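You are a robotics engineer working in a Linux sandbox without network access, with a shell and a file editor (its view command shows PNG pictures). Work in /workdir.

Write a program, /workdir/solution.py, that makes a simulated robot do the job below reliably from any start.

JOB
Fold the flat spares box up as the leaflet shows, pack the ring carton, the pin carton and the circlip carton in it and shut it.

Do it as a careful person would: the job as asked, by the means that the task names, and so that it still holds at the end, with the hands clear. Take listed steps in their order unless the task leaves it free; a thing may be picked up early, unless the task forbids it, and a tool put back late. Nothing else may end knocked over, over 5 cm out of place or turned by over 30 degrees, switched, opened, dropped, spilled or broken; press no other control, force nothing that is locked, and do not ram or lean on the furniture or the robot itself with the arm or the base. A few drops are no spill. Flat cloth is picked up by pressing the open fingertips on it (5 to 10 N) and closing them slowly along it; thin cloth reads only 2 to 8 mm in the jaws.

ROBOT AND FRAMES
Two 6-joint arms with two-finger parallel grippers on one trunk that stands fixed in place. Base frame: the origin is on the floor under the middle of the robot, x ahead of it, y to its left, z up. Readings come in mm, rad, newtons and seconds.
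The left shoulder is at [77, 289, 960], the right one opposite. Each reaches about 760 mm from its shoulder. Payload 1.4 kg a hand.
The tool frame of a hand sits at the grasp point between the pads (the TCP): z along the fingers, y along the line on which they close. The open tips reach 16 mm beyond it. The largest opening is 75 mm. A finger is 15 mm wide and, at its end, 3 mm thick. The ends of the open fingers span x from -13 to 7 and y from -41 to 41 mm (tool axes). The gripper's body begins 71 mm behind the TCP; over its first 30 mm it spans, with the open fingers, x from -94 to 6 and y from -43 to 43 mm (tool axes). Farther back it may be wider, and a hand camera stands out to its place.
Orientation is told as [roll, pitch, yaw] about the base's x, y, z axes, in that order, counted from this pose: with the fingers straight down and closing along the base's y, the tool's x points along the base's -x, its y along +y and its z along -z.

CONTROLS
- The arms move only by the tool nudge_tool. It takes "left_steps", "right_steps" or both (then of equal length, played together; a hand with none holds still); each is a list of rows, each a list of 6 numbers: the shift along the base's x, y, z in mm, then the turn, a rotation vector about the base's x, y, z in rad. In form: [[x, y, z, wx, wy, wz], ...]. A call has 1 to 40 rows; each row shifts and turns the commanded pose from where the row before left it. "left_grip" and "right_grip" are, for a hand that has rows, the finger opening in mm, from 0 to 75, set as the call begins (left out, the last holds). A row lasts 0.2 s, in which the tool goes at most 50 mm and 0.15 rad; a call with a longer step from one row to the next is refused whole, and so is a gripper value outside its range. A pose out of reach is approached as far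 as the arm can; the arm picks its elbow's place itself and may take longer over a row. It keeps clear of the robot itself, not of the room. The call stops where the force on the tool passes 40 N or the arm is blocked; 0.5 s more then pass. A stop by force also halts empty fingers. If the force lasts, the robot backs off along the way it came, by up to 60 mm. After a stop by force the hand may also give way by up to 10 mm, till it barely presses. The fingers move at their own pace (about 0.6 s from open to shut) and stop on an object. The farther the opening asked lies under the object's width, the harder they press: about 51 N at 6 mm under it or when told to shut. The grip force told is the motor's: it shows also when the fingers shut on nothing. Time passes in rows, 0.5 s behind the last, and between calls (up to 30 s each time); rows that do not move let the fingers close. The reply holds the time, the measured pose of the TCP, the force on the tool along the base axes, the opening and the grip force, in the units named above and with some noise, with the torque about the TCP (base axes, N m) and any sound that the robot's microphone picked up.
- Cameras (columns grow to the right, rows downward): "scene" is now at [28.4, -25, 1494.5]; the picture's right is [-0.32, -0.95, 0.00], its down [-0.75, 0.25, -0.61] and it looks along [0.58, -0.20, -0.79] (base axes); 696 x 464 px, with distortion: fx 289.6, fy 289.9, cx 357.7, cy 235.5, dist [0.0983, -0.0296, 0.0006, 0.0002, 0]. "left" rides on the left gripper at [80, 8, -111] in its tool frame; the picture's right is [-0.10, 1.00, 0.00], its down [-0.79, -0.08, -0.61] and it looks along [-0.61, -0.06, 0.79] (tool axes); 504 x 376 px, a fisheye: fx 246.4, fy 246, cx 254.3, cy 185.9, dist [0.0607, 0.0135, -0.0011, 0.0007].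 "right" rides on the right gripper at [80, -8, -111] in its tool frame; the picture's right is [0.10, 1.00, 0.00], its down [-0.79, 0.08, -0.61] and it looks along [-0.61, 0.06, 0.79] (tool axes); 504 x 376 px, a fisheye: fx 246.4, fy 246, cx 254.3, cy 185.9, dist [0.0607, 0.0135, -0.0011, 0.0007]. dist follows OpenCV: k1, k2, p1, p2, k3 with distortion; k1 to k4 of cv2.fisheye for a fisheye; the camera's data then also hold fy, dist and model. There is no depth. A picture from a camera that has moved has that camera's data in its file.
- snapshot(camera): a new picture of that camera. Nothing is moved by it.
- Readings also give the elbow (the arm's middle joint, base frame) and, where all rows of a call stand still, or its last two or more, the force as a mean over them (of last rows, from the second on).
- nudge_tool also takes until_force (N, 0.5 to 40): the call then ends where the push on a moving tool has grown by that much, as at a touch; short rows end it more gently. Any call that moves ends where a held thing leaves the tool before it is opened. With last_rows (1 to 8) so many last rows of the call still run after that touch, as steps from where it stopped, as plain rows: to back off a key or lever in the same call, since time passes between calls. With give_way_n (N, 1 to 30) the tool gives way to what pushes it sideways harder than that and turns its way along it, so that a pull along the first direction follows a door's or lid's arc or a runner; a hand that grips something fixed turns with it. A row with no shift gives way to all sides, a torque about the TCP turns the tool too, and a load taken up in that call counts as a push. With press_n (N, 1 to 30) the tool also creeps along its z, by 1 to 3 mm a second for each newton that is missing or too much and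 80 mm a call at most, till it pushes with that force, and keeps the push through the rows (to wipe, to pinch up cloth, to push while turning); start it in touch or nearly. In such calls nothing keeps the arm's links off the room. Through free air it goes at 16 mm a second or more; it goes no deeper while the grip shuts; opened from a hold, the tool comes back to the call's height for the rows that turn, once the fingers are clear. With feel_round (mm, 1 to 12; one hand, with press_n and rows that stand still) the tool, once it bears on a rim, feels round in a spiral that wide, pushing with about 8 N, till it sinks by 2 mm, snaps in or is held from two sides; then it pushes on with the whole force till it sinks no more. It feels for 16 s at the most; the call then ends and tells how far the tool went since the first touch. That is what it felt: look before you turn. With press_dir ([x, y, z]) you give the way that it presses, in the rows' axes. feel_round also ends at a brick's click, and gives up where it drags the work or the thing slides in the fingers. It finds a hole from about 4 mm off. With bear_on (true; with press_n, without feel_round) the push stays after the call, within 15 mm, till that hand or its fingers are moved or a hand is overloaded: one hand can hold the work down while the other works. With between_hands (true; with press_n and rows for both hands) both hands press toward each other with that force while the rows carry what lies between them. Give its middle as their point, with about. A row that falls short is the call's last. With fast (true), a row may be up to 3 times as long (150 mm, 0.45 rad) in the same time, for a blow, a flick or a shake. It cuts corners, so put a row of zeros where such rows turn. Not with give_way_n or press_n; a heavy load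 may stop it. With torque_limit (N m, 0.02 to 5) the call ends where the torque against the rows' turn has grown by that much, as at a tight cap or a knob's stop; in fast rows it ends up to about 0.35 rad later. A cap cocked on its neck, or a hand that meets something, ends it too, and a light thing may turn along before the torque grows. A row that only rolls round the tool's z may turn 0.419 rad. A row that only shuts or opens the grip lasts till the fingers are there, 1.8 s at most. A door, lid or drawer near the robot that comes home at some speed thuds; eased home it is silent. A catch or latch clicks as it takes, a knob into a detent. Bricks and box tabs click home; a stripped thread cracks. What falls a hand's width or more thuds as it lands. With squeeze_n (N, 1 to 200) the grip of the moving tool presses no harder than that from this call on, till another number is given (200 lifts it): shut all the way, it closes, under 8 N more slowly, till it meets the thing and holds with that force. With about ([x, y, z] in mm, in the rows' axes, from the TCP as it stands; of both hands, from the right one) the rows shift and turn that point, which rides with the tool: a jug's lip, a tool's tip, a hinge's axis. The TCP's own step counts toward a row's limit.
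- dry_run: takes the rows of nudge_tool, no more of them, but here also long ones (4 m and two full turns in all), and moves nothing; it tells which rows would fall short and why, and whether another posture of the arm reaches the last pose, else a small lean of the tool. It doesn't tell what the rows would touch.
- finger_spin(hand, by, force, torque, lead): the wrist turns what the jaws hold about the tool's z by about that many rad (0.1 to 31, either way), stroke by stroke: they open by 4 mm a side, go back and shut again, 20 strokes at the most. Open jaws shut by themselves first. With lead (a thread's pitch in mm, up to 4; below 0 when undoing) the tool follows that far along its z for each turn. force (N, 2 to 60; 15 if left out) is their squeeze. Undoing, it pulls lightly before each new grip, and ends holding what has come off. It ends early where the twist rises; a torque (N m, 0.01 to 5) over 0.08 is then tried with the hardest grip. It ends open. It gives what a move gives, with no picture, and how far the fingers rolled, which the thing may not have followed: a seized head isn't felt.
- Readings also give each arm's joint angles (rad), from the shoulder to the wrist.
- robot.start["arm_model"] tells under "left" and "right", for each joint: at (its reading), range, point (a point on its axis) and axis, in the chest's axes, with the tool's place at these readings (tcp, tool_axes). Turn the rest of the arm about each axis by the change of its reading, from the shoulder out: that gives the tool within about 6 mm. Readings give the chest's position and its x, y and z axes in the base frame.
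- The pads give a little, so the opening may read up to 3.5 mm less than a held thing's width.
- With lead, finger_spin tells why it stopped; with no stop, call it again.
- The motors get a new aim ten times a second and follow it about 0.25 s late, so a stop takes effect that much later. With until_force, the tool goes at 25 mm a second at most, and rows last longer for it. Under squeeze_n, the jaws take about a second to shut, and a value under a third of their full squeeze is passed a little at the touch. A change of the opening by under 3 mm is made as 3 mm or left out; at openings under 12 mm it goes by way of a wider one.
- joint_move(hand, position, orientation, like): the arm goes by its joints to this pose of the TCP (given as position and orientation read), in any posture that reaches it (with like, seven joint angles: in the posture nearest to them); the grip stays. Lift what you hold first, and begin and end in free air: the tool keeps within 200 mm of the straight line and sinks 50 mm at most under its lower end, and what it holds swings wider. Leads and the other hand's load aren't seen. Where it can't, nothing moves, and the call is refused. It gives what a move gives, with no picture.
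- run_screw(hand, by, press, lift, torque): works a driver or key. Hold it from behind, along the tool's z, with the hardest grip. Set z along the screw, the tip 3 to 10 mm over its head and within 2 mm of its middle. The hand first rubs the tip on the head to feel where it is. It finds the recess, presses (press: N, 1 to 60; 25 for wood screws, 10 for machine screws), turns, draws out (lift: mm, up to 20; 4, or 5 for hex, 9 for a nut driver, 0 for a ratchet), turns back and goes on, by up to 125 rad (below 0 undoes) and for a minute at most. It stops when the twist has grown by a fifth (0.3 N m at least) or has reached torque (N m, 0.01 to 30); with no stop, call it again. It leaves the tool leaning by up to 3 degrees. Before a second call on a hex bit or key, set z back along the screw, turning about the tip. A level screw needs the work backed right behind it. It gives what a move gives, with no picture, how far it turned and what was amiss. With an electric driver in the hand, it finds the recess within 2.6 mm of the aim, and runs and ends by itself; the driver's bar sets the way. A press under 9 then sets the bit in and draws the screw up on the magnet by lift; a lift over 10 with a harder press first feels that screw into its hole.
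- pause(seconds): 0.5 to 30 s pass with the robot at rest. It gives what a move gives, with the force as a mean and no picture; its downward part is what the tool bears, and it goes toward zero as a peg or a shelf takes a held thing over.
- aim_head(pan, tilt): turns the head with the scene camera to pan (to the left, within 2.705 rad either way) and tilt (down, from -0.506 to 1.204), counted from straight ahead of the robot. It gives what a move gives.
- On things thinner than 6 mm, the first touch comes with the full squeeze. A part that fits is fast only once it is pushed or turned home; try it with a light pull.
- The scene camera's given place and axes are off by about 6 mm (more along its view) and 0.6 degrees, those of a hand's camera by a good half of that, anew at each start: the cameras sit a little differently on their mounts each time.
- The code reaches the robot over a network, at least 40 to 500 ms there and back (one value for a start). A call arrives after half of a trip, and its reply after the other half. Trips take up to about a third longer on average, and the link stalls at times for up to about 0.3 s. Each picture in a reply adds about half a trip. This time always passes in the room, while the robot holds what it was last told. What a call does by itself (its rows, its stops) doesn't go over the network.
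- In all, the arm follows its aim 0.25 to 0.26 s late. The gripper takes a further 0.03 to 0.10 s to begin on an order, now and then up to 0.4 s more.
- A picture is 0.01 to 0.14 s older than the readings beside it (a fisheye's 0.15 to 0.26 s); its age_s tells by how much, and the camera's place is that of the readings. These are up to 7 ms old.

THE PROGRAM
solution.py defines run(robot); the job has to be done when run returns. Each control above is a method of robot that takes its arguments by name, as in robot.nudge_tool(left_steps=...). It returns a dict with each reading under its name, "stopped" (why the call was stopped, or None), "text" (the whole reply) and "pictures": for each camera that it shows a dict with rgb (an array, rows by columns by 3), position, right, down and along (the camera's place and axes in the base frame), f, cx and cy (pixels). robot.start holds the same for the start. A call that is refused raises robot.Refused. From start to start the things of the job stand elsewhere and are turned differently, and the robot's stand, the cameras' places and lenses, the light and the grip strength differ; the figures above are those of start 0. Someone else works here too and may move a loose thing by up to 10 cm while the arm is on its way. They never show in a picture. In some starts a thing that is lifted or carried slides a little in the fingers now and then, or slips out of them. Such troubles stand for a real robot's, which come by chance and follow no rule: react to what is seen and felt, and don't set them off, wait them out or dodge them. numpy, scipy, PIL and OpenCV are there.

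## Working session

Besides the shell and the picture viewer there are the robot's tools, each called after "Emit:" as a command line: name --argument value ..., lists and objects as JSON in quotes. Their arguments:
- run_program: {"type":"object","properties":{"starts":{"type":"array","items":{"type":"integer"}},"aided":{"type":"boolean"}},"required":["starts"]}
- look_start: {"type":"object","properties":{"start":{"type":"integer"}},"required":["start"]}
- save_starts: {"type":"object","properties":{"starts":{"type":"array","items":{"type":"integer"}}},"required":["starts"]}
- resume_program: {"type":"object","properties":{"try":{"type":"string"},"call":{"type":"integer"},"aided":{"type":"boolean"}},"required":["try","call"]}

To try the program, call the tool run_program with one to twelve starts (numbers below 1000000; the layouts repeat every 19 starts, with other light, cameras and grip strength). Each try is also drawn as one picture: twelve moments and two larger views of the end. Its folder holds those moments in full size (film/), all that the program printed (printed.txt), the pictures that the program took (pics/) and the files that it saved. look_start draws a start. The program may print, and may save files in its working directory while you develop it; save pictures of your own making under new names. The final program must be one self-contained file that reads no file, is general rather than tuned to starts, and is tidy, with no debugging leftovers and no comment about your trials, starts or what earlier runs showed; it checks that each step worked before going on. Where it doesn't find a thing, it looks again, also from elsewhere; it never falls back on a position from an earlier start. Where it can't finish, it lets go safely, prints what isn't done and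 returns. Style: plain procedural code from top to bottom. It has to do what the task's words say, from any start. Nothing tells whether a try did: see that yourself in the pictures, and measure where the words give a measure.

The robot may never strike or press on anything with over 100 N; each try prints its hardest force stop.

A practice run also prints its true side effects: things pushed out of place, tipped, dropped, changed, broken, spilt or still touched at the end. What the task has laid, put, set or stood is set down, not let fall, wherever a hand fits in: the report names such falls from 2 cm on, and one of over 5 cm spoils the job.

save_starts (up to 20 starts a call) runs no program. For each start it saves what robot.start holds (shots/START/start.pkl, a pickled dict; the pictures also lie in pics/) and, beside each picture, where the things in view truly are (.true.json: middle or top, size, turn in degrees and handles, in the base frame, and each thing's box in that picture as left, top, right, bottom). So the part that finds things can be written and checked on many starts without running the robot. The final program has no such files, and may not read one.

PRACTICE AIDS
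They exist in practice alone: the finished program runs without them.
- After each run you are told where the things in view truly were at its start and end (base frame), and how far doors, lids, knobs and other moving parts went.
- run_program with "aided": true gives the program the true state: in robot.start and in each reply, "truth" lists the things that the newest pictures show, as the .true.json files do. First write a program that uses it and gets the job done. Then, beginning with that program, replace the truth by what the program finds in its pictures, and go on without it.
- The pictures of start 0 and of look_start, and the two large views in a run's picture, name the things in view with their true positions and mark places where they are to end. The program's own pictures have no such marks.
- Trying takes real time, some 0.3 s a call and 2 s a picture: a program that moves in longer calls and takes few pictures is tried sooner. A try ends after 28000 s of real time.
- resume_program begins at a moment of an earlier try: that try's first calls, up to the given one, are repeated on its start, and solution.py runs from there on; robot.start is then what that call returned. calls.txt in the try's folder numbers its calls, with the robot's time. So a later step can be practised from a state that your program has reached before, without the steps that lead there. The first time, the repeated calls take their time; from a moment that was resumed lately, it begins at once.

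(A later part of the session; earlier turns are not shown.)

```bash
cd /workdir; cat src/a_base.py src/b_state.py
```

```text
"""Folds a flat mailer box, packs three cartons in it and shuts it.

Lengths are in mm and angles in rad unless a name says otherwise. A pose is a
pair (position, rotation matrix) in the robot's base frame. The box frame has
its origin in the middle of the floor panel, u along the creases of the front
and back walls, v toward the lid and w up.
"""
from types import SimpleNamespace

import cv2
import numpy as np
from scipy.spatial.transform import Rotation

HANDS = ("left", "right")
OTHER = {"left": "right", "right": "left"}
EX, EY, EZ = np.eye(3)
DOWN = np.diag([-1.0, 1.0, -1.0])
DEG = np.pi / 180


class Failed(Exception):
    """A step of the job could not be done."""


# ---------------------------------------------------------------- geometry

def unit(v):
    v = np.asarray(v, float)
    return v / np.maximum(np.linalg.norm(v, axis=-1, keepdims=True), 1e-12)


def turn(rotvec):
    return Rotation.from_rotvec(rotvec).as_matrix()


def turn_between(start, end):
    return Rotation.from_matrix(end @ np.swapaxes(start, -1, -2)).as_rotvec()


def spin(axis, angle):
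    """Rotation matrices about base axis 0, 1 or 2."""
    angle = np.asarray(angle, float)
    i, j = (axis + 1) % 3, (axis + 2) % 3
    m = np.zeros(angle.shape + (3, 3))
    m[..., axis, axis] = 1
    m[..., i, i] = m[..., j, j] = np.cos(angle)
    m[..., j, i] = np.sin(angle)
    m[..., i, j] = -np.sin(angle)
    return m


def place(pose, points):
    return np.asarray(points, float) @ pose[1].T + pose[0]


def local(pose, points):
    return (np.asarray(points, float) - pose[0]) @ pose[1]


def wrap(angle):
    return (angle + np.pi) % (2 * np.pi) - np.pi


def project(lens, pose, points):
    """Pixels of base-frame points for a camera at pose."""
    q = local(pose, points)
    d = lens["dist"]
    if lens["model"] == "fisheye":
        r = np.hypot(q[..., 0], q[..., 1])
        angle = np.minimum(np.arctan2(r, q[..., 2]), 1.9)
        t = angle ** 2
        scale = angle * (1 + t * (d[0] + t * (d[1] + t * (d[2] + t * d[3])))) / np.maximum(r, 1e-9)
        x, y = q[..., 0] * scale, q[..., 1] * scale
    else:
        depth = np.maximum(q[..., 2], 1.0)
        a, b = q[..., 0] / depth, q[..., 1] / depth
        t = np.minimum(a * a + b * b, 3.0)
        k = 1 + t * (d[0] + t * (d[1] + t * d[4]))
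        x = a * k + 2 * d[2] * a * b + d[3] * (t + 2 * a * a)
        y = b * k + 2 * d[3] * a * b + d[2] * (t + 2 * b * b)
    return np.stack([lens["f"] * x + lens["cx"], lens["fy"] * y + lens["cy"]], -1)


def told_pose(picture):
    u, _, vt = np.linalg.svd(np.array([picture[k] for k in ("right", "down", "along")], float).T)
    return np.array(picture["position"], float), u @ vt


# ---------------------------------------------------------------- the arms

ARM_BASE = {"left": np.array([60.0, 300.0, 960.0]), "right": np.array([60.0, -300.0, 960.0])}
SHOULDER, UPPER_ARM, WRIST_DROP = 20.0, 264.0, 74.0
FOREARM = np.array([245.0, 0.0, 60.0])
WRIST_IN_TOOL = np.array([-44.0, 0.0, -166.3])
JOINT_LOW = np.array([-2.5, -1.536, 0.035, -1.536, -1.536, -2.059])
JOINT_HIGH = np.array([2.5, 2.059, 3.054, 1.536, 1.536, 2.059])
LINK_MASS = np.array([1.3, 0.95, 0.45, 0.4, 0.75])


def chain(hand, q):
    """Tool position and rotation, and a point on and the axis of each joint."""
    q = np.asarray(q, float)
    yaw = spin(2, q[..., 0])
    fore = q[..., 1] + q[..., 2] - np.pi / 2
    pitch = yaw @ spin(1, fore + q[..., 3] - np.pi / 2)
    side = pitch @ spin(0, q[..., 4])
    rot = side @ spin(2, q[..., 5]) @ DOWN
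    shoulder = ARM_BASE[hand] + yaw[..., 0] * SHOULDER
    elbow = shoulder + (yaw @ spin(1, q[..., 1]))[..., 2] * UPPER_ARM
    knuckle = elbow + yaw @ spin(1, fore) @ FOREARM
    wrist = knuckle - pitch[..., 2] * WRIST_DROP
    points = np.stack([ARM_BASE[hand] + 0 * wrist, shoulder, elbow, knuckle, wrist, wrist], -2)
    axes = np.stack([yaw[..., 2], yaw[..., 1], yaw[..., 1], yaw[..., 1], pitch[..., 0], side[..., 2]], -2)
    return wrist - rot @ WRIST_IN_TOOL, rot, points, axes


def solve_joints(hand, position, rot):
    """Joint angles for tool poses, and how far (rad) they stay inside their ranges."""
    wrist = position + rot @ WRIST_IN_TOOL - ARM_BASE[hand]
    q0 = np.arctan2(wrist[..., 1], wrist[..., 0])
    m = spin(2, -q0) @ rot @ DOWN
    q4 = -np.arcsin(np.clip(m[..., 1, 2], -1, 1))
    pitch = np.arctan2(m[..., 0, 2], m[..., 2, 2])
    q5 = np.arctan2(m[..., 1, 0], m[..., 1, 1])
    r = np.hypot(wrist[..., 0], wrist[..., 1]) - SHOULDER + WRIST_DROP * np.sin(pitch)
    z = wrist[..., 2] + WRIST_DROP * np.cos(pitch)
    fore = np.linalg.norm(FOREARM)
    cos_bend = (r * r + z * z - UPPER_ARM ** 2 - fore ** 2) / (2 * UPPER_ARM * fore)
    bend = np.arccos(np.clip(cos_bend, -1, 1))
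    q1 = np.arctan2(r, z) - np.arctan2(fore * np.sin(bend), UPPER_ARM + fore * np.cos(bend))
    q2 = bend + np.arctan2(FOREARM[2], FOREARM[0])
    q = np.stack([q0, q1, q2, pitch - q1 - q2 + np.pi, q4, q5], -1)
    room = np.minimum(q - JOINT_LOW, JOINT_HIGH - q).min(-1)
    return q, np.minimum(room, bend - 0.2 - np.maximum(cos_bend - 1, 0) * 3)


def gravity_load(hand, q):
    """Rough torque (N m) of the arm's weight about each joint."""
    tool, _, points, axes = chain(hand, q)
    ends = np.concatenate([points[..., 1:5, :], (0.75 * points[..., 5, :] + 0.25 * tool)[..., None, :],
                           (0.45 * points[..., 5, :] + 0.55 * tool)[..., None, :]], -2)
    middles = (ends[..., :-1, :] + ends[..., 1:, :]) / 2
    lever = middles[..., None, :, :] - points[..., :, None, :]
    carried = np.arange(1, 6)[None, :] >= np.arange(6)[:, None]
    moment = (lever * (carried * LINK_MASS)[..., None]).sum(-2)
    return -9.81e-3 * (moment[..., 1] * axes[..., 0] - moment[..., 0] * axes[..., 1])


def twist_matrix(points, axes, at):
    """Shift and turn of the point at for a unit turn about each axis."""
    return np.vstack([np.cross(axes, at - points).T, axes.T])


# The hand, in tool axes. A finger is a claw: rows give z, its x from and to, and its thickness.
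FINGER = np.array([[16, -5, 6, 2.5], [8, -11, 6.7, 3.5], [0, -18, 7.3, 6], [-10, -27, 8, 8.5], [-22, -37, 9, 12],
                   [-40, -55, 10.5, 19], [-50, -75, 11.5, 24], [-62, -94, 12, 25]])
TIP = np.array([0.5, 0.0, 16.0])


def finger_points(opening, side):
    z = np.array([16, 12, 8, 4, 0, -5, -10, -16, -22, -28, -34, -40, -45, -50, -56, -62.0])
    back, front, thick = (np.interp(-z, -FINGER[:, 0], FINGER[:, k]) for k in (1, 2, 3))
    return np.array([[x, side * (opening / 2 + y), z[i]] for i in range(len(z))
                     for x in np.linspace(back[i], front[i], 2 + int((front[i] - back[i]) / 25))
                     for y in (0, thick[i])])


def grid_points(xs, ys, zs):
    return np.stack(np.meshgrid(xs, ys, zs), -1).reshape(-1, 3).astype(float)


PALM = grid_points(np.linspace(-94, 15, 5), np.linspace(-48, 48, 5), [-63, -92])
BARREL = np.array([[-44 + 32 * np.cos(a), 32 * np.sin(a), z]
                   for a in np.arange(8) * np.pi / 4 for z in (-120, -160, -195)])
CAMERA_BODY = np.vstack([grid_points([68, 108], [-25, 25], [-102, -142]), grid_points([15, 40], [-6, 6], [-120])])


def hand_parts(opening):
    return [finger_points(opening, 1), finger_points(opening, -1), PALM, BARREL, CAMERA_BODY]


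# ---------------------------------------------------------------- the box

HALF_CARD = 1.5
WALL_U, WALL_V, WALL_H = 96.5, 71.5, 48.1


def mirrored(half):
    return half + [(-u, v) for u, v in half[::-1]]


def box_panels():
    """Name, parent, a point of its crease, the way it extends from there, and its flat outline."""
    panels = [("floor", None, (0, 0), (0, 0), mirrored([(96.5, -71.5), (96.5, 71.5)]))]
    for s, tag in ((-1, "-"), (1, "+")):
        side = [(96.5, -68.3), (144.6, -68.3), (144.6, 68.3), (96.5, 68.3)]
        front = [(99.8, -68.3), (99.8, -126.8), (132, -126.8), (142.7, -107), (142.7, -68.3)]
        back = [(99.8, 68.3), (142.4, 68.3), (142.4, 105), (132.2, 124), (99.8, 124)]
        panels += [("side" + tag, "floor", (s * 96.5, 0), (s, 0), [(s * u, v) for u, v in side]),
                   ("front ear" + tag, "side" + tag, (0, -68.3), (0, -1), [(s * u, v) for u, v in front]),
                   ("back ear" + tag, "side" + tag, (0, 68.3), (0, 1), [(s * u, v) for u, v in back])]
    panels += [("front", "floor", (0, -71.5), (0, -1), mirrored([(97.8, -119.6), (97.8, -71.5)])),
               ("rim", "front", (0, -119.6), (0, -1), mirrored([(94, -126.6), (94, -119.6)])),
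               ("inner", "rim", (0, -126.6), (0, -1), mirrored([(91, -170.6), (94, -126.6)])),
               ("back", "floor", (0, 71.5), (0, 1), mirrored([(96, 71.5), (96, 119.6)])),
               ("lid", "back", (0, 119.6), (0, 1), mirrored([(92, 119.6), (92, 252.6)])),
               ("flap", "lid", (0, 252.6), (0, 1), mirrored([(86, 252.6), (75.5, 292)]))]
    wing = [(92, 127), (104, 130.5), (112, 138.3), (122, 152.3), (131.4, 171), (131.4, 231), (92, 245)]
    for s, tag in ((-1, "-"), (1, "+")):
        panels.append(("wing" + tag, "lid", (s * 92, 0), (s, 0), [(s * u, v) for u, v in wing]))
    names = [p[0] for p in panels]
    made = []
    for name, parent, point, way, outline in panels:
        corners = np.array(outline, float)
        ahead = np.roll(corners, -1, 0) - corners
        normals = unit(ahead[:, ::-1] * [1, -1])
        normals *= np.sign(((corners - corners.mean(0)) * normals).sum(1))[:, None]
        index = len(made)
        made.append(SimpleNamespace(
            name=name, parent=names.index(parent) if parent else -1, point=np.array([*point, 0.0]),
            way=np.array([*way, 0.0]), axis=np.cross([*way, 0.0], EZ), corners=corners, normals=normals,
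            limits=(corners * normals).sum(1),
            line=(made[names.index(parent)].line + [index]) if parent else []))
    return made


PANELS = box_panels()
INDEX = {p.name: i for i, p in enumerate(PANELS)}
TAG = {-1: "-", 1: "+"}
MOVED_BY = np.array([[k in p.line for k in range(1, len(PANELS))] for p in PANELS])


def panel_poses(box, folds):
    """Pose of every panel's flat coordinates; folds has the crease angle of each panel but the floor."""
    poses = [box]
    for panel, angle in zip(PANELS[1:], folds):
        rot = turn(panel.axis * angle)
        parent = poses[panel.parent]
        poses.append((place(parent, panel.point - rot @ panel.point), parent[1] @ rot))
    return poses


def outside(panel, flat_points):
    """How far points of a panel's plane lie outside its outline (below 0: inside)."""
    return (flat_points[..., :2] @ panel.normals.T - panel.limits).max(-1)


def panel_distance(panel, pose, points):
    q = local(pose, points)
    return np.hypot(np.maximum(outside(panel, q), 0), q[..., 2]) - HALF_CARD


def ray_depths(poses, eye, points, grow=0.0):
    """For each panel, where the rays from eye meet it, as a share of the way to points."""
    depths = np.full((len(PANELS), len(points)), np.inf)
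    for k, (panel, pose) in enumerate(zip(PANELS, poses)):
        start = local(pose, eye)
        way = (points - eye) @ pose[1]
        share = -start[2] / np.where(np.abs(way[:, 2]) < 1e-9, 1e-9, way[:, 2])
        hit = (share > 0) & (outside(panel, start + way * share[:, None]) < grow)
        depths[k, hit] = share[hit]
    return depths


def outline_samples(step=5.0):
    """Points on the panels' edges: panel, place, outward normal, and whether the edge is a crease."""
    rows = []
    for k, panel in enumerate(PANELS):
        for a, b, normal in zip(panel.corners, np.roll(panel.corners, -1, 0), panel.normals):
            length = np.linalg.norm(b - a)
            beyond = (a + b) / 2 + 0.5 * normal
            own = k > 0 and outside(PANELS[panel.parent], beyond) < 0
            if any(c.parent == k and outside(c, beyond) < 0 for c in PANELS) or length < 9:
                continue
            for s in np.linspace(3, length - 3, max(2, int(length / step))):
                p = a + (b - a) * s / length
                if panel.name == "inner" and normal[1] < -0.9:
                    if min(abs(abs(p[0]) - 35.5), abs(abs(p[0]) - 68.5)) < 3:
                        continue
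                    p = p - [0, 3.1 * (35.5 < abs(p[0]) < 68.5)]
                rows.append([k, *p, 0, *normal, 0, own])
    rows = np.array(rows)
    return SimpleNamespace(panel=rows[:, 0].astype(int), at=rows[:, 1:4], normal=rows[:, 4:7], crease=rows[:, 7] > 0)


EDGES = outline_samples()

# ---------------------------------------------------------------- what is known
# One Kalman filter holds the box's pose, its crease angles, the head camera's error and, for each
# arm, the errors that lie between its motors' readings and its true hand and camera.

BOX, FOLDS, HEAD = slice(0, 6), slice(6, 20), slice(20, 26)
JOINT_TERMS = 7
ARM_SPREAD = np.concatenate([
    [.015, .015, .015, .04, .04, .04], [.002, .002, .002, .003, .003, .003], [.008] * 6, [.008] * 6,
    [0, .001, .002, .01, .02, .02], [.002, .001, .001, .002, .002, .003], [0, 0, 0, .003, .003, .003],
    [3, 3, 3, .006, .006, .006], [2.5, 2.5, 2.5, .005, .005, .005]]) + 1e-6
ARM = {hand: slice(26 + i * len(ARM_SPREAD), 26 + (i + 1) * len(ARM_SPREAD)) for i, hand in enumerate(HANDS)}
HOME_JOINTS = np.array([0.0, 0.5, 1.6, 0.8, 0.0, 0.0])
TABLE_GUESS = 740.0
JOINT_LAG = np.array([.007, .006, .016, .016, .014, .013])
LAG_PER_LOAD = np.array([0, .0019, 0, .003, 0, 0])


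def told_tool(reply, hand):
    rot = Rotation.from_euler("xyz", reply[hand + "_orientation"]).as_matrix() @ DOWN
    return np.array(reply[hand + "_position"], float), rot


def new_job(robot):
    start = robot.start
    spread = np.concatenate([[1, 1, 15, 1e-4, 1e-4, 1e-2], [1e-3] * 14, [4, 4, 6, .008, .008, .008],
                             ARM_SPREAD, ARM_SPREAD])
    job = SimpleNamespace(robot=robot, x=np.zeros(len(spread)), cov=np.diag(spread ** 2), arms={}, reply=start,
                          obstacles={})
    job.x[2] = TABLE_GUESS + HALF_CARD
    for hand in HANDS:
        tool = told_tool(start, hand)
        camera = told_pose(start["pictures"][hand])
        q = solve_joints(hand, *tool)[0]
        job.arms[hand] = SimpleNamespace(
            q=q, aim=q.copy(), way=np.zeros(6), opening=start[hand + "_grip_width"], lost=0.001,
            mount=(local(tool, camera[0]), tool[1].T @ camera[1]), lag_scale=np.ones(6))
    return job


def box_pose(x):
    return x[:3].copy(), spin(2, x[5]) @ spin(1, x[4]) @ spin(0, x[3])


def fold(job, name):
    return job.x[FOLDS][INDEX[name] - 1]


def expect(job, name, angle, spread):
    """Tells the filter that a crease has been moved."""
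    i = FOLDS.start + INDEX[name] - 1
    job.x[i] = angle
    job.cov[i, :] = job.cov[:, i] = 0
    job.cov[i, i] = spread ** 2


def loosen(job, shift=0.0, folds=0.0):
    """Tells the filter that the box may have slid and its creases may have crept."""
    i = np.array([0, 1, 5])
    job.cov[i, i] += (shift * np.array([1, 1, 1 / 120])) ** 2
    i = np.arange(FOLDS.start, FOLDS.stop)
    job.cov[i, i] += (folds * (job.x[FOLDS] > 3 * DEG)) ** 2


def joint_terms(hand, q, way):
    """What each joint's error is made of: a constant, a wandering rest, runout, sag and play."""
    load = gravity_load(hand, q)
    one = np.ones_like(load)
    return np.stack([one, one, np.sin(q - HOME_JOINTS), np.cos(q - HOME_JOINTS) - 1,
                     load - [0, 7, 5, 0.4, 0, 0], way * one, np.tanh(load / 0.05)], -2)


def arm_errors(job, hand):
    values = job.x[ARM[hand]].reshape(-1, 6)
    return values[:JOINT_TERMS], values[JOINT_TERMS], values[JOINT_TERMS + 1]


def true_chain(job, hand, q, way):
    joints, foot, _ = arm_errors(job, hand)
    position, rot, points, axes = chain(hand, q + (joint_terms(hand, q, way) * joints).sum(-2))
    lean = (ARM_BASE[hand] + foot[:3], turn(foot[3:]))
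    return (place(lean, position - ARM_BASE[hand]), lean[1] @ rot,
            place(lean, points - ARM_BASE[hand]), axes @ lean[1].T)


def tool_pose(job, hand):
    arm = job.arms[hand]
    return true_chain(job, hand, arm.q, arm.way)[:2]


def tip_place(job, hand, tip=TIP):
    return place(tool_pose(job, hand), tip)


def motor_joints(job, hand, position, rot):
    """The joint readings at which the true hand has these poses, and their room to the joints' ends."""
    joints, foot, _ = arm_errors(job, hand)
    lean = (ARM_BASE[hand] + foot[:3], turn(foot[3:]))
    true, room = solve_joints(hand, local(lean, position) + ARM_BASE[hand], lean[1].T @ rot)
    q = true - joints[0]
    q = true - (joint_terms(hand, q, 0.0) * joints).sum(-2)
    slack = np.minimum(np.minimum(q - JOINT_LOW, JOINT_HIGH - q).min(-1), q[..., 2] - 0.44)
    return q, np.where(room < -0.1, room, slack)


def camera_mount(job, hand):
    mount, error = job.arms[hand].mount, arm_errors(job, hand)[2]
    return mount[0] + error[:3], turn(error[3:]) @ mount[1]


def camera_state(job, name, picture):
    """The camera's true pose, and how a change of the filter's state shifts and turns it."""
    told = told_pose(picture)
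    slope = np.zeros((6, len(job.x)))
    if name == "scene":
        error = job.x[HEAD]
        slope[:, HEAD] = np.kron(np.eye(2), told[1])
        return (place(told, error[:3]), told[1] @ turn(error[3:])), slope
    arm = job.arms[name]
    rot = told[1] @ arm.mount[1].T
    q = solve_joints(name, told[0] - rot @ arm.mount[0], rot)[0]
    position, rot, points, axes = true_chain(job, name, q, arm.way)
    mount = camera_mount(job, name)
    eye = place((position, rot), mount[0])
    twist = twist_matrix(points, axes, eye)
    foot = np.hstack([np.eye(6)[:, :3], twist_matrix(ARM_BASE[name], np.eye(3), eye)])
    slope[:, ARM[name]] = np.hstack([twist * term for term in joint_terms(name, q, arm.way)]
                                    + [foot, np.kron(np.eye(2), rot)])
    return (eye, rot @ mount[1]), slope


def absorb(job, slope, prior, change, posterior):
    """Takes into the filter what a fit found out about the quantities slope @ state."""
    gain = np.linalg.solve(prior, slope @ job.cov).T
    job.x = job.x + gain @ change
    job.cov = job.cov - gain @ (prior - posterior) @ gain.T
    job.cov = (job.cov + job.cov.T) / 2


def take_reply(job, reply):
    job.reply = reply
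    for hand in HANDS:
        arm = job.arms[hand]
        q = solve_joints(hand, *told_tool(reply, hand))[0]
        keep = np.exp(-np.linalg.norm(q - arm.q) ** 1.5 / 0.8)
        i = np.arange(6, 12) + ARM[hand].start
        job.x[i] *= keep
        job.cov[i, :] *= keep
        job.cov[:, i] *= keep
        job.cov[i, i] += (1 - keep ** 2) * ARM_SPREAD[6:12] ** 2
        arm.q, arm.opening = q, reply[hand + "_grip_width"]


def arm_shapes(job, hand):
    """Point clouds whose hulls cover the hand and the arm's links."""
    arm = job.arms[hand]
    position, rot, points, _ = true_chain(job, hand, arm.q, arm.way)
    ball = unit(grid_points([-1, 0, 1], [-1, 0, 1], [-1, 0, 1]))
    links = [np.concatenate([a + (b - a) * s + ball * radius for s in np.linspace(0, 1, 4)])
             for a, b, radius in ((points[0] - [0, 0, 60], points[1], 60), (points[1], points[2], 58),
                                  (points[2], points[3], 62), (points[3], points[4], 62))]
    return [place((position, rot), part) for part in hand_parts(arm.opening)] + links
```

```bash
cd /workdir; cat src/c_vision.py src/d_motion.py
```

```text
# ---------------------------------------------------------------- seeing the box

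SHELF = grid_points(np.linspace(20, 165, 4), np.linspace(-420, 420, 9), [860, 900])


def take_picture(job, name):
    return job.robot.snapshot(camera=name)["pictures"][name]


def colour_maps(picture):
    """Warmth (log of red over blue) and log brightness."""
    rgb = cv2.GaussianBlur(picture["rgb"].astype(np.float32), (0, 0), 0.7) + 6
    return np.log(rgb[..., 0] / rgb[..., 2]), np.log(rgb.mean(2))


def sample(image, pixels, beyond=np.nan):
    pixels = np.asarray(pixels, np.float32)
    flat = pixels.reshape(-1, pixels.shape[-2], 2) if pixels.ndim > 2 else pixels[None]
    if flat.size == 0:
        return np.zeros(pixels.shape[:-1], np.float32)
    values = cv2.remap(image, flat, None, cv2.INTER_LINEAR, borderMode=cv2.BORDER_CONSTANT, borderValue=beyond)
    return values.reshape(pixels.shape[:-1] + image.shape[2:])


def robot_mask(job, name, picture, camera):
    """1 where the robot may hide the scene, or the lens gives no picture."""
    mask = np.zeros(picture["rgb"].shape[:2], np.uint8)
    shapes = [SHELF] if name == "scene" else []
    for hand in HANDS:
        parts = arm_shapes(job, hand)
        shapes += parts[:3] if hand == name else parts
    for points in shapes:
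        points = points[unit(local(camera, points))[:, 2] > (0.3 if name == "scene" else 0.05)]
        if len(points) > 2:
            cv2.fillConvexPoly(mask, cv2.convexHull(project(picture, camera, points).round().astype(np.int32)), 1)
    if name != "scene":
        rows, columns = np.indices(mask.shape)
        mask[np.hypot(columns - picture["cx"], rows - picture["cy"]) > 1.13 * picture["f"]] = 1
    size = 5 if name == "scene" else 9
    return cv2.dilate(mask, np.ones((size, size), np.uint8)).astype(np.float32)


def new_view(job, name, picture):
    camera, slope = camera_state(job, name, picture)
    warmth, light = colour_maps(picture)
    return SimpleNamespace(name=name, picture=picture, camera=camera, slope=slope, warmth=warmth, light=light,
                           mask=robot_mask(job, name, picture, camera), card=None)


def shifted_camera(camera, change):
    return camera[0] + change[:3], turn(change[3:]) @ camera[1]


def visible_edges(view, camera, poses, chosen=None):
    """Where the panels' edges lie in the picture, and whether card or background lies beyond them."""
    pick = np.arange(len(EDGES.panel)) if chosen is None else np.flatnonzero(chosen[EDGES.panel])
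    panel, crease = EDGES.panel[pick], EDGES.crease[pick]
    rots = np.array([p[1] for p in poses])[panel]
    points = np.array([p[0] for p in poses])[panel] + np.einsum("nij,nj->ni", rots, EDGES.at[pick])
    outward = np.einsum("nij,nj->ni", rots, EDGES.normal[pick])
    along = np.cross(rots[..., 2], outward)
    ray = unit(points - camera[0])
    facing = -(ray * rots[..., 2]).sum(1)
    across = unit(np.cross(along, ray))
    across *= np.sign((across * outward).sum(1))[:, None]
    points = points + HALF_CARD * np.where(crease[:, None], across, rots[..., 2] * np.sign(facing)[:, None])
    pixels = project(view.picture, camera, points)
    gradient = np.stack([project(view.picture, camera, points + e) - pixels for e in np.eye(3)], -1)
    normal = unit(np.einsum("nij,nj->ni", gradient, along)[:, ::-1] * [1, -1])
    scale = np.einsum("ni,nij,nj->n", normal, gradient, across)
    normal *= np.sign(scale)[:, None]
    scale = np.maximum(np.abs(scale), 0.05)
    rows = np.arange(len(pick))
    depths = ray_depths(poses, camera[0], points - across * 1.0, 1.0)
    depths[panel, rows] = np.inf
    distance = np.linalg.norm(points - camera[0], axis=1)
    seen = depths.min(0) > 1 - 5 / distance
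    depths = ray_depths(poses, camera[0], points + across * (1.5 + 2.5 / scale)[:, None])
    depths[panel, rows] = np.inf
    backed = np.isfinite(depths.min(0))
    seen &= ~(backed & (crease | (depths.min(0) < 1 + 7 / distance)))
    seen &= (sample(view.mask, pixels, 1.0) < 0.5) & (local(camera, points)[:, 2] > 20)
    seen &= np.abs(facing) * scale * 35 > 3
    return SimpleNamespace(panel=panel[seen], points=points[seen], pixels=pixels[seen], normal=normal[seen],
                           scale=scale[seen], backed=backed[seen],
                           gradient=np.einsum("ni,nij->nj", normal, gradient)[seen])


def card_warmth(view, edges):
    inside = sample(view.warmth, edges.pixels - 5 * edges.normal)
    inside = inside[np.isfinite(inside)]
    return float(np.clip(np.percentile(inside, 75), 0.22, 0.75)) if len(inside) > 10 else 0.45


def edge_strength(view, edges, reach):
    """How much each place along the edges' normals looks like the edge of card."""
    offsets = np.arange(-reach - 2.5, reach + 2.6, 0.5)
    pixels = edges.pixels[:, None] + edges.normal[:, None] * offsets[:, None]
    warmth, light = sample(view.warmth, pixels), sample(view.light, pixels)
    free = sample(view.mask, pixels, 1.0) < 0.5
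    cooler = warmth[:, 3:-7] - warmth[:, 7:-3]
    darker = light[:, 3:-7] - light[:, 7:-3]
    on_card = warmth[:, :-10] > view.card - 0.2
    off_card = warmth[:, 10:] < view.card - 0.17
    silhouette = (np.maximum(cooler, 0) + 0.6 * np.abs(darker)) * np.where(off_card, 1.0, 0.3)
    inner = np.maximum(darker, -0.7 * darker) * np.where(off_card, 0.3, 1.0)
    strength = np.where(edges.backed[:, None], inner, silhouette) * (on_card & free[:, :-10] & free[:, 10:])
    return offsets[5:-5], np.nan_to_num(strength)


def strongest(offsets, strength, spread, least):
    """For each profile the offset of the best peak near its middle, and whether there is one."""
    padded = np.pad(strength, ((0, 0), (2, 2)))
    peaks = (strength >= padded[:, 1:-3]) & (strength >= padded[:, 3:-1]) & (strength > least)
    score = peaks * np.minimum(strength, 0.35) * np.exp(-0.5 * (offsets / spread[:, None]) ** 2)
    best = score.argmax(1)
    rows = np.arange(len(best))
    near = np.stack([padded[rows, best + k] for k in range(5)], 1)
    near = np.maximum(near - 0.5 * near[:, 2:3], 1e-9)
    return offsets[best] + 0.5 * (near @ np.arange(-2, 3)) / near.sum(1), score[rows, best] > 0.1 * least


def edge_slopes(edges, camera, poses):
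    """Pixels by which each edge moves outward for a unit change of box pose, creases and camera pose."""
    g = edges.gradient
    origin, rot = poses[0]
    yaw = unit(rot[:, 0] * [1, 1, 0])
    axes = np.array([yaw, np.cross(EZ, yaw), EZ])
    pivots = np.array([place(pose, p.point) for pose, p in zip(poses[1:], PANELS[1:])])
    creases = np.array([pose[1] @ p.axis for pose, p in zip(poses[1:], PANELS[1:])])
    folds = np.einsum("nkj,nj->nk", np.cross(creases, edges.points[:, None] - pivots), g) * MOVED_BY[edges.panel]
    return np.hstack([g, np.cross(edges.points - origin, g) @ axes.T, folds,
                      -g, -np.cross(edges.points - camera[0], g)])


def fit_box(job, view):
    """Fits the box's edges to one picture. Returns the fit; absorb_fit takes it into the filter."""
    slope = np.vstack([np.eye(len(job.x))[:20], view.slope])
    jitter = [0.3] * 3 + [0.0005 if view.name == "scene" else 0.0012] * 3
    prior = slope @ job.cov @ slope.T + np.diag(np.r_[[1e-12] * 20, np.square(jitter)])
    weight = np.linalg.inv(prior)
    change, posterior, share, count = np.zeros(26), prior, 0.0, 0
    for shrink in (1.0, 0.7, 0.5, 0.3, 0.18, 0.1, 0.05, 0.0, 0.0):
        state = job.x[:20] + change[:20]
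        camera = shifted_camera(view.camera, change[20:])
        poses = panel_poses(box_pose(state), state[FOLDS])
        edges = visible_edges(view, camera, poses)
        if len(edges.panel) < 8:
            break
        view.card = card_warmth(view, edges)
        slopes = edge_slopes(edges, camera, poses)
        noise = np.hypot(0.45, 0.5 * edges.scale)
        doubt = np.sqrt(np.maximum(np.einsum("ni,ij,nj->n", slopes, shrink ** 2 * prior + posterior * (shrink < 1),
                                             slopes), 0))
        spread = np.minimum(np.hypot(doubt, 1.5 * noise), 22)
        found, ok = strongest(*edge_strength(view, edges, np.ceil(2.2 * spread.max())), spread, 0.05)
        step = np.zeros(26)
        for width in (1.5, 1.0, 0.6, 0.4):
            miss = found - slopes @ step
            tolerance = np.hypot(width * np.minimum(doubt, 22), 1.3 * noise)
            trust = ok * np.where(edges.backed, 0.5, 1.0) / (1 + (miss / tolerance) ** 2) ** 2
            trust = trust / (2.0 * np.hypot(noise, 0.25 * shrink * doubt)) ** 2
            posterior = np.linalg.inv(weight + slopes.T @ (slopes * trust[:, None]))
            step = posterior @ (slopes.T @ (trust * found) - weight @ change)
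        change = change + step
        good = ok & (np.abs(found - slopes @ step) < 2.5 * noise)
        count, share = int(good.sum()), good[~edges.backed].sum() / max((~edges.backed).sum(), 1)
    return SimpleNamespace(slope=slope, prior=prior, change=change, posterior=posterior, share=share, count=count)


def absorb_fit(job, fit):
    absorb(job, fit.slope, fit.prior, fit.change, fit.posterior)


def finger_outline(opening):
    """Points on the fingers' outline as their own camera sees it, with the edges' directions and outsides."""
    rows = []
    for side in (1, -1):
        for z in np.arange(13.0, -10, -2):
            back, front = (np.interp(-z, -FINGER[:, 0], FINGER[:, k]) for k in (1, 2))
            thick = 3 + 0.05 * (16 - z) + 0.003 * (16 - z) ** 2
            rows.append([back, side * opening / 2, z, 0.8, 0, 1, 0, -side, 0])
            rows.append([front, side * (opening / 2 + thick), z, -0.08, -side * 0.15, 1, 0, side, 0])
        for y in (1.0, 1.4, 1.8):
            rows.append([6, side * (opening / 2 + y), 16, 0, 1, 0, 0, 0, 1])
    rows = np.array(rows)
    return rows[:, :3], rows[:, 3:6], rows[:, 6:]


def fit_fingers(job, hand, picture):
    """Finds how the hand's camera sits on its mount from where it sees the open fingers."""
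    points, along, away = finger_outline(job.arms[hand].opening)
    light = np.exp(colour_maps(picture)[1])
    slope = np.eye(len(job.x))[ARM[hand]][-6:]
    prior = slope @ job.cov @ slope.T
    weight = np.linalg.inv(prior)
    change = np.zeros(6)
    for spread in (7.0, 5.0, 3.0, 2.0, 1.5, 1.5):
        camera = shifted_camera(camera_mount(job, hand), change)
        pixels = project(picture, camera, points)
        gradient = np.stack([project(picture, camera, points + e) - pixels for e in np.eye(3)], -1)
        normal = unit(np.einsum("nij,nj->ni", gradient, along)[:, ::-1] * [1, -1])
        normal *= np.sign(np.einsum("ni,nij,nj->n", normal, gradient, away))[:, None]
        g = np.einsum("ni,nij->nj", normal, gradient)
        offsets = np.arange(-2.5 * spread - 1, 2.5 * spread + 1.1, 0.5)
        profile = sample(light, pixels[:, None] + normal[:, None] * offsets[:, None])
        rise = (profile[:, 4:] - profile[:, :-4]) / 150 * (profile[:, :-4] < 120)
        found, ok = strongest(offsets[2:-2], np.nan_to_num(rise), np.full(len(points), spread), 0.1)
        slopes = np.hstack([-g, -np.cross(points - camera[0], g)])
        step = np.zeros(6)
        for tolerance in (spread, spread / 2):
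            trust = ok / (1 + ((found - slopes @ step) / tolerance) ** 2) ** 2 / 0.8 ** 2
            posterior = np.linalg.inv(weight + slopes.T @ (slopes * trust[:, None]))
            step = posterior @ (slopes.T @ (trust * found) - weight @ change)
        change = change + step
    share = (ok & (np.abs(found) < 1.2)).mean()
    if share > 0.7:
        absorb(job, slope, prior, change, posterior)
    return share > 0.7


def table_map(view, origin, size, step, image, height):
    """An image of the view laid on the level plane at height; rows run along x and columns along y."""
    x, y = np.meshgrid(origin[0] + step * np.arange(size[0]), origin[1] + step * np.arange(size[1]), indexing="ij")
    points = np.stack([x, y, np.full(x.shape, height)], -1)
    pixels = project(view.picture, view.camera, points)
    seen = (sample(view.mask, pixels, 1.0) < 0.5) & (unit(local(view.camera, points))[..., 2] > 0.35)
    return np.nan_to_num(sample(image, pixels, 0.0)), seen


def find_blank(job, view):
    """Searches the whole table for the flat blank. Returns how well it matches, and x, y and yaw."""
    step, half = 5.0, 66
    origin = np.array([100.0, -500.0]) - half * step
    size = (140 + 2 * half, 210 + 2 * half)
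    warmth, seen = table_map(view, origin, size, step, view.warmth, job.x[2])
    light = table_map(view, origin, size, step, view.light, job.x[2])[0]
    grey = np.median(view.warmth)
    card = np.clip((warmth - grey - 0.22) / 0.1, -1, 1)
    card = np.where(light < np.median(view.light) - 0.45, -1, card) * seen
    best = (-1.0, 0, 0, 0)
    for yaw in np.arange(0, 360, 4) * DEG:
        shape = np.zeros((2 * half + 1,) * 2, np.uint8)
        for panel in PANELS:
            corners = panel.corners @ spin(2, yaw)[:2, :2].T / step + half
            cv2.fillConvexPoly(shape, (corners[:, ::-1] * 16).round().astype(np.int32), 1, shift=4)
        ring = cv2.dilate(shape, np.ones((11, 11), np.uint8)) - shape
        pattern = (shape / shape.sum() - ring / ring.sum()).astype(np.float32) / 2
        _, score, _, (j, i) = cv2.minMaxLoc(cv2.matchTemplate(card.astype(np.float32), pattern, cv2.TM_CCORR))
        best = max(best, (score, *(origin + step * (np.array([i, j]) + half)), yaw))
    return best


# ---------------------------------------------------------------- moving

ROW_SHIFT, ROW_TURN = 46.0, 0.14


def joint_lag(job, hand, q):
    """How far each joint stays behind its aim through friction."""
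    return (JOINT_LAG + LAG_PER_LOAD * np.abs(gravity_load(hand, q))) * job.arms[hand].lag_scale


def lead_joints(job, hand, path, offset=0.0):
    """Aims that make the joints follow path in spite of their friction, and the way each last went."""
    arm = job.arms[hand]
    lag = joint_lag(job, hand, path)
    play = arm_errors(job, hand)[0][5]
    before, way = arm.q + play * arm.way, arm.way.copy()
    aims = []
    for q, dead, push in zip(path, lag, offset + 0 * path):
        way = np.clip(way + (q - before) / 0.0015, -1, 1)
        aims.append(q + way * (dead - play) + push)
        before = q
    return np.array(aims), way


def rows_for(hand, aims):
    """Splits each step between aims so that no row is too long. Returns the number of rows for each step."""
    position, rot = chain(hand, aims)[:2]
    shift = np.linalg.norm(np.diff(position, axis=0), axis=1)
    angle = np.linalg.norm(turn_between(rot[:-1], rot[1:]), axis=1)
    return np.maximum(np.ceil(np.maximum(shift / ROW_SHIFT, angle / ROW_TURN) * 1.04), 1).astype(int)


def send(job, aims, grips=None, rest=0, **options):
    """Plays joint aims (the same number for each hand named). Returns why it stopped early, or None."""
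    aims = {hand: np.vstack([job.arms[hand].aim, a, np.repeat(a[-1:], rest, 0)]) for hand, a in aims.items()}
    parts = np.max([rows_for(hand, a) for hand, a in aims.items()], 0)
    times = np.r_[0, np.concatenate([k + np.arange(1, n + 1) / n for k, n in enumerate(parts)])]
    aims = {hand: np.stack([np.interp(times, np.arange(len(a)), a[:, j]) for j in range(6)], 1)
            for hand, a in aims.items()}
    for first in range(0, len(times) - 1, 40):
        call = dict(options)
        for hand, a in aims.items():
            position, rot = chain(hand, a[first:first + 41])[:2]
            rows = np.hstack([np.diff(position, axis=0), turn_between(rot[:-1], rot[1:])])
            call[hand + "_steps"] = rows.round(6).tolist()
            if first == 0 and grips and grips.get(hand) is not None:
                call[hand + "_grip"] = float(grips[hand])
            job.arms[hand].aim = a[first:first + 41][-1]
        reply = job.robot.nudge_tool(**call)
        take_reply(job, reply)
        if reply["stopped"] or "out of reach" in reply["text"]:
            for hand in aims:
                job.arms[hand].aim, job.arms[hand].lost = job.arms[hand].q.copy(), 0.03
            return reply["stopped"] or "out of reach"
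    return None


def follow(job, paths, grips=None, rest=0, free=False, pushes=None, **options):
    """Moves true hands through poses, one for each row. With free, nothing touches them at the end."""
    aims, ways, starts = {}, {}, {}
    for hand, (positions, rots) in paths.items():
        q, room = motor_joints(job, hand, positions, rots)
        if room.min() < -0.03:
            raise Failed(f"the {hand} hand cannot reach where it is needed")
        offset = push_offset(hand, q, pushes[hand]) if pushes and hand in pushes else 0.0
        aims[hand], ways[hand] = lead_joints(job, hand, q, offset)
        aims[hand] = np.clip(aims[hand], JOINT_LOW + 0.005, JOINT_HIGH - 0.005)
        starts[hand] = np.vstack([job.arms[hand].q, q])
    stopped = send(job, aims, grips, rest, **options)
    for hand in paths:
        job.arms[hand].way = ways[hand]
        if free and not stopped:
            learn_lag(job, hand, starts[hand])
    return stopped


def learn_lag(job, hand, path):
    """After a free move, corrects the aim that the robot is thought to hold, by where the joints came to rest."""
    arm = job.arms[hand]
    went = np.array([(path[-1] - path[k]) * arm.way for k in range(max(len(path) - 4, 0), len(path) - 1)]).max(0)
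    clear = went > 0.006 + 2 * (arm.lost > 0.01) * JOINT_LAG
    lag = joint_lag(job, hand, arm.q)
    miss = (arm.aim - arm.q - arm.way * lag) * clear
    gain = arm.lost ** 2 / (arm.lost ** 2 + 0.003 ** 2)
    arm.aim = arm.aim - gain * miss
    arm.lag_scale = np.clip(arm.lag_scale + 0.08 * (1 - gain) * miss * arm.way / lag, 0.6, 1.6)
    arm.lost = np.hypot(np.sqrt(1 - gain * clear) * arm.lost, 0.0005)


JOINT_STIFFNESS = np.array([80.0, 80.0, 80.0, 10.0, 10.0, 10.0])


def push_offset(hand, q, forces):
    """How far beyond q the joints have to be aimed for the fingertips to press with these forces (N)."""
    position, rot, points, axes = chain(hand, q)
    lever = np.cross(axes, (position + rot @ TIP)[..., None, :] - points) / 1000
    return (lever * np.asarray(forces, float)[..., None, :]).sum(-1) / JOINT_STIFFNESS


def line(start, end, step=25.0, tip=TIP, rows=None):
    """Poses from start (left out) to end that move the point tip along a straight line."""
    a, b = place(start, tip), place(end, tip)
    rotvec = turn_between(start[1], end[1])
    rows = rows or int(max(np.linalg.norm(b - a) / step, np.linalg.norm(rotvec) / min(step / 220, 0.11))) + 1
    share = np.arange(1, rows + 1)[:, None] / rows
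    rots = turn(share * rotvec) @ start[1]
    return a + share * (b - a) - rots @ tip, rots


def at_tip(point, rot, tip=TIP):
    return np.asarray(point, float) - rot @ tip, rot


def joined(*paths):
    return np.concatenate([p[0] for p in paths]), np.concatenate([p[1] for p in paths])


def settle(job, hand, pose, tip=TIP, within=1.2, tries=4):
    """Corrects a free hand till the point tip is where pose puts it."""
    for _ in range(tries):
        if np.linalg.norm(tip_place(job, hand, tip) - place(pose, tip)) < within:
            break
        follow(job, {hand: line(tool_pose(job, hand), pose, tip=tip, rows=1)}, free=True)


def slide(job, hand, pose, step=25.0, grip=None, tip=TIP, free=True, **options):
    return follow(job, {hand: line(tool_pose(job, hand), pose, step, tip)}, {hand: grip}, free=free, **options)


def swing(job, goals, grips=None, rest=0):
    """Moves hands by their joints to true poses."""
    ends = {hand: motor_joints(job, hand, *pose)[0] for hand, pose in goals.items()}
    rows = max(int(max(np.abs(q - job.arms[hand].q).max() / 0.11,
                       np.linalg.norm(goals[hand][0] - tool_pose(job, hand)[0]) / 38)) for hand, q in ends.items()) + 2
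    share = np.sin(np.arange(1, rows + 1)[:, None] / rows * 1.2) / np.sin(1.2)
    paths = {hand: true_chain(job, hand, job.arms[hand].q + share * (q - job.arms[hand].q), 0.0)[:2]
             for hand, q in ends.items()}
    return follow(job, paths, grips, rest, free=True)


def hand_rotation(heading, lean, lean_heading=None):
    """The fingers' tips lean toward lean_heading; upright, the camera looks toward heading."""
    lean_heading = heading if lean_heading is None else lean_heading
    return spin(2, lean_heading) @ spin(1, -np.asarray(lean)) @ spin(2, heading - np.asarray(lean_heading)) @ DOWN


def bearing(hand, point):
    return np.arctan2(point[1] - ARM_BASE[hand][1], point[0] - ARM_BASE[hand][0])


def park_pose(hand):
    side = np.sign(ARM_BASE[hand][1])
    return np.array([290.0, side * 450, 985.0]), hand_rotation(side * 0.55, 0.15)
```

```bash
cd /workdir; cat src/e_survey.py src/z_dev.py dev/x1.py; ls runs runs/008*; ls start0/pics
```

```text
# ---------------------------------------------------------------- finding the blank

def in_box(job, point):
    return place(box_pose(job.x), point)


def box_heading(job, way):
    """Base-frame heading of a level direction of the box frame."""
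    return job.x[5] + np.arctan2(way[1], way[0])


def look(job, name):
    """Takes a picture and corrects the filter by the box's edges in it."""
    view = new_view(job, name, take_picture(job, name))
    fit = fit_box(job, view)
    view.good = fit.count >= 25 and fit.share > 0.5
    if view.good:
        absorb_fit(job, fit)
    view.fit = fit
    return view


def aim_head(job, point):
    pan = np.arctan2(point[1], point[0])
    take_reply(job, job.robot.aim_head(pan=float(pan), tilt=1.0))


def locate_blank(job):
    swing(job, {hand: park_pose(hand) for hand in HANDS}, {hand: 75 for hand in HANDS})
    for pan in (0.2, -0.3, 0.7):
        aim_head(job, [1, np.tan(pan)])
        view = new_view(job, "scene", take_picture(job, "scene"))
        score, x, y, yaw = find_blank(job, view)
        if score < 0.5:
            continue
        job.x[[0, 1, 5]] = x, y, wrap(yaw)
        loosen(job, shift=12)
        fit = fit_box(job, view)
        if fit.share > 0.6:
            absorb_fit(job, fit)
            return
    raise Failed("the flat box was not found")


def view_pose(job, hand, target, distance, heading, lean, lean_heading):
    """The hand's pose from which its camera sees target just clear of the fingertips."""
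    rot = hand_rotation(heading, lean, lean_heading)
    eye, axes = camera_mount(job, hand)
    return np.asarray(target) - rot @ (eye + distance * unit(axes @ [0, -0.2, 1])), rot


def calibrate(job, hand):
    """Looks at the flat blank from several postures, which shows the arm's and the camera's errors."""
    middle = in_box(job, [0, 30, 0])
    toward = bearing(hand, middle)
    fingers = 0
    for twist, sideways, distance in ((0, 0, 300), (0.9, 0.3, 260), (-0.9, -0.3, 260), (0, 0, 235)):
        for lean in np.arange(0, 1.0, 0.1):
            tilt = np.hypot(lean, sideways)
            pose = view_pose(job, hand, middle, distance, toward + twist, tilt, toward + np.arctan2(sideways, lean))
            pose[0][2] = max(pose[0][2], job.x[2] + 75)
            if motor_joints(job, hand, *pose)[1] > 0.12:
                swing(job, {hand: pose}, rest=1)
                picture = take_picture(job, hand)
                if fingers < 2:
                    fingers += fit_fingers(job, hand, picture)
                fit = fit_box(job, new_view(job, hand, picture))
                if fit.share > 0.6:
                    absorb_fit(job, fit)
                print(hand, "cal", round(lean, 1), fingers, round(fit.share, 2), fit.count, fit.change[20:23], fit.change[23:] / DEG)
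                break
    swing(job, {hand: park_pose(hand)})


def survey(job):
    locate_blank(job)
    for hand in HANDS:
        calibrate(job, hand)


# ---------------------------------------------------------------- DEV HARNESS
import pickle, copy, base64, time, traceback
np.set_printoptions(precision=1, suppress=True, linewidth=200)
DEV = SimpleNamespace(calls=0, log=[], truth={}, views=[], npic=0)


_out = open('out.txt', 'w')
_print = print


def print(*a, **k):
    _print(*a, file=_out, flush=True)


class Proxy:
    def __init__(self, robot):
        self._r = robot
        self.start = robot.start
        self.Refused = robot.Refused

    def __getattr__(self, name):
        f = getattr(self._r, name)

        def call(**kw):
            DEV.calls += 1
            r = f(**kw)
            if name == 'snapshot':
                DEV.truth = {}
            for t in r.get('truth', []) or []:
                DEV.truth[t['name'].replace('flat spares box ', '')] = t
            DEV.log.append((DEV.calls, name, kw, {k: v for k, v in r.items() if k != 'pictures'}))
            if name != 'snapshot':
                extra = [l for l in r['text'].split('\n') if not l.startswith(('clock', 'left_', 'right_', 'chest', 'head pan', 'left joints', 'right joints'))]
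                if extra:
                    print('   [%d]' % DEV.calls, ' | '.join(extra)[:260])
            return r
        return call


TRUE_NAMES = ['left side', 'left front ear', 'left back ear', 'right side', 'right front ear', 'right back ear', 'front wall', 'wall top', 'inner wall', 'back wall', 'lid', 'lid flap', 'left lid wing', 'right lid wing']
SHORT = ['s-', 'fe-', 'be-', 's+', 'fe+', 'be+', 'fr', 'rim', 'in', 'bk', 'lid', 'flp', 'w-', 'w+']


def frozen(job):
    return {k: copy.deepcopy(v) for k, v in vars(job).items() if k not in ('robot', 'reply')}


def show(job, label=''):
    t = DEV.truth
    s = '%4d %-14s' % (DEV.calls, label)
    s += ' box %.0f %.0f %.1f y%.1f' % (*job.x[:3], job.x[5] / DEG)
    if 'flat spares box' in t:
        b = t['flat spares box']
        s += ' (%.0f %.0f %.0f y%.0f t%.0f)' % (*b['centre'], b['yaw'], b['tilt'])
    for n, k, a in zip(TRUE_NAMES, SHORT, job.x[FOLDS] / DEG):
        tr = t.get(n, {}).get('now')
        if abs(a) > 1 or (tr and abs(tr) > 1):
            s += ' %s %.0f' % (k, a) + ('/%.0f' % tr if tr is not None else '')
    print(s)


_new_view = new_view


def new_view(job, name, picture):
    ok, buf = cv2.imencode('.png', picture['rgb'])
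    DEV.views.append((DEV.calls, name, {k: v for k, v in picture.items() if k != 'rgb'}, buf, frozen(job), dict(DEV.truth)))
    return _new_view(job, name, picture)


def ckpt(job, label):
    pickle.dump((DEV.calls, frozen(job)), open('ckpt_%s.pkl' % label, 'wb'))
    print('--- %s at call %d, clock %.0f' % (label, DEV.calls, job.reply.get('clock', 0)))


def dev_job(robot):
    robot = Proxy(robot)
    if RESUME is None:
        return new_job(robot), None
    label, blob = RESUME
    DEV.calls, state = pickle.loads(base64.b64decode(blob))
    return SimpleNamespace(robot=robot, reply=robot.start, **state), label


def run(robot):
    job, label = dev_job(robot)
    try:
        for name, step in DEV_STEPS:
            if label is not None and name != label:
                continue
            label = None
            ckpt(job, name)
            step(job)
        ckpt(job, 'end')
    except Exception:
        print(traceback.format_exc(limit=-4))
    finally:
        pickle.dump((DEV.log, DEV.views), open('log.pkl', 'wb'))
def tipbox(job,h): return local(box_pose(job.x),tip_place(job,h))
def rep(job,h,label):
    print('   ',label,h,'tip',tipbox(job,h),'F',job.reply[h+'_wrist_force'],'lag',((job.arms[h].aim-job.arms[h].q)*1000).round().astype(int))
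def go_above(job,h,pt,rot,grip,height=60):
    swing(job,{h:at_tip(in_box(job,np.array(pt)+[0,0,height]),rot)},{h:grip},rest=1)
def hold(job):
    h='right'; pt=[-20,-45,1.5]; b=bearing(h,in_box(job,pt)); rot=hand_rotation(b,.7)
    go_above(job,h,pt,rot,0,30); look(job,h); 
    settle(job,h,at_tip(in_box(job,np.array(pt)+[0,0,12]),rot)); rep(job,h,'above')
    for f in (0,2,4,8,12):
        follow(job,{h:line(tool_pose(job,h),at_tip(in_box(job,pt),rot),5)},pushes={h:[0,0,-f]},rest=2); rep(job,h,'press %d'%f)
def lift(job):
    h='left'; rot=hand_rotation(box_heading(job,[1,0]),.12)
    pt=np.array([158,20,-1.5])
    go_above(job,h,pt,rot,0,25); v=look(job,h); show(job,'look %.2f'%v.fit.share)
    settle(job,h,at_tip(in_box(job,pt+[0,0,10]),rot)); rep(job,h,'above')
    T=np.array([6,0,16.])
    def mv(pts,f,label):
        P=np.array([in_box(job,p) for p in pts]); R=np.repeat(rot[None],len(P),0)
        F=np.array(f,float)@box_pose(job.x)[1].T
        follow(job,{h:(P-rot@T,R)},pushes={h:F}); print('   ',label,local(box_pose(job.x),tip_place(job,h,T)),job.reply[h+'_wrist_force'])
    mv([[152,20,z] for z in (4,1,-1.5)],[0,0,-1],'down')
    mv([[u,20,-1.5] for u in (149,146,144.6)],[-5,0,-1],'in')
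    look(job,h); show(job,'in')
    arc=lambda a,r=48.1:[96.5+r*np.cos(a*DEG),20,r*np.sin(a*DEG)-1.5]
    mv([arc(a) for a in (3,6,10,15,20)],[-5,0,0],'up'); look(job,h); show(job,'20')
    mv([arc(a,r) for a,r in ((28,47),(36,45),(45,42),(55,40),(65,38))],[[-5,0,0],[-4,0,0],[-3,0,0],[-2,0,0],[-1,0,0]],'up'); look(job,h); show(job,'65')
    for top in (90,120,145):
        mv([arc(a,38) for a in np.linspace(65,top,6)],[-.5,0,0],'up'); look(job,h); show(job,'top %d'%top)
        mv([arc(a,38) for a in np.linspace(top,30,6)],[0,0,0],'back'); look(job,h); show(job,'released')
    take_reply(job,job.robot.pause(seconds=20)); look(job,h); show(job,'20 s later')
DEV_STEPS=[('survey',survey),('hold',hold),('lift',lift)]
runs:
002_start0
003_start4
004_start4
005_start0
006_start7
007_start4
008_start4

runs/008_start4:
calls.txt
ckpt_end.pkl
ckpt_lift.pkl
film
film.png
log.pkl
out.txt
pics
printed.txt
solution.py
000_left.json
000_left.png
000_right.json
000_right.png
000_scene.json
000_scene.png
```

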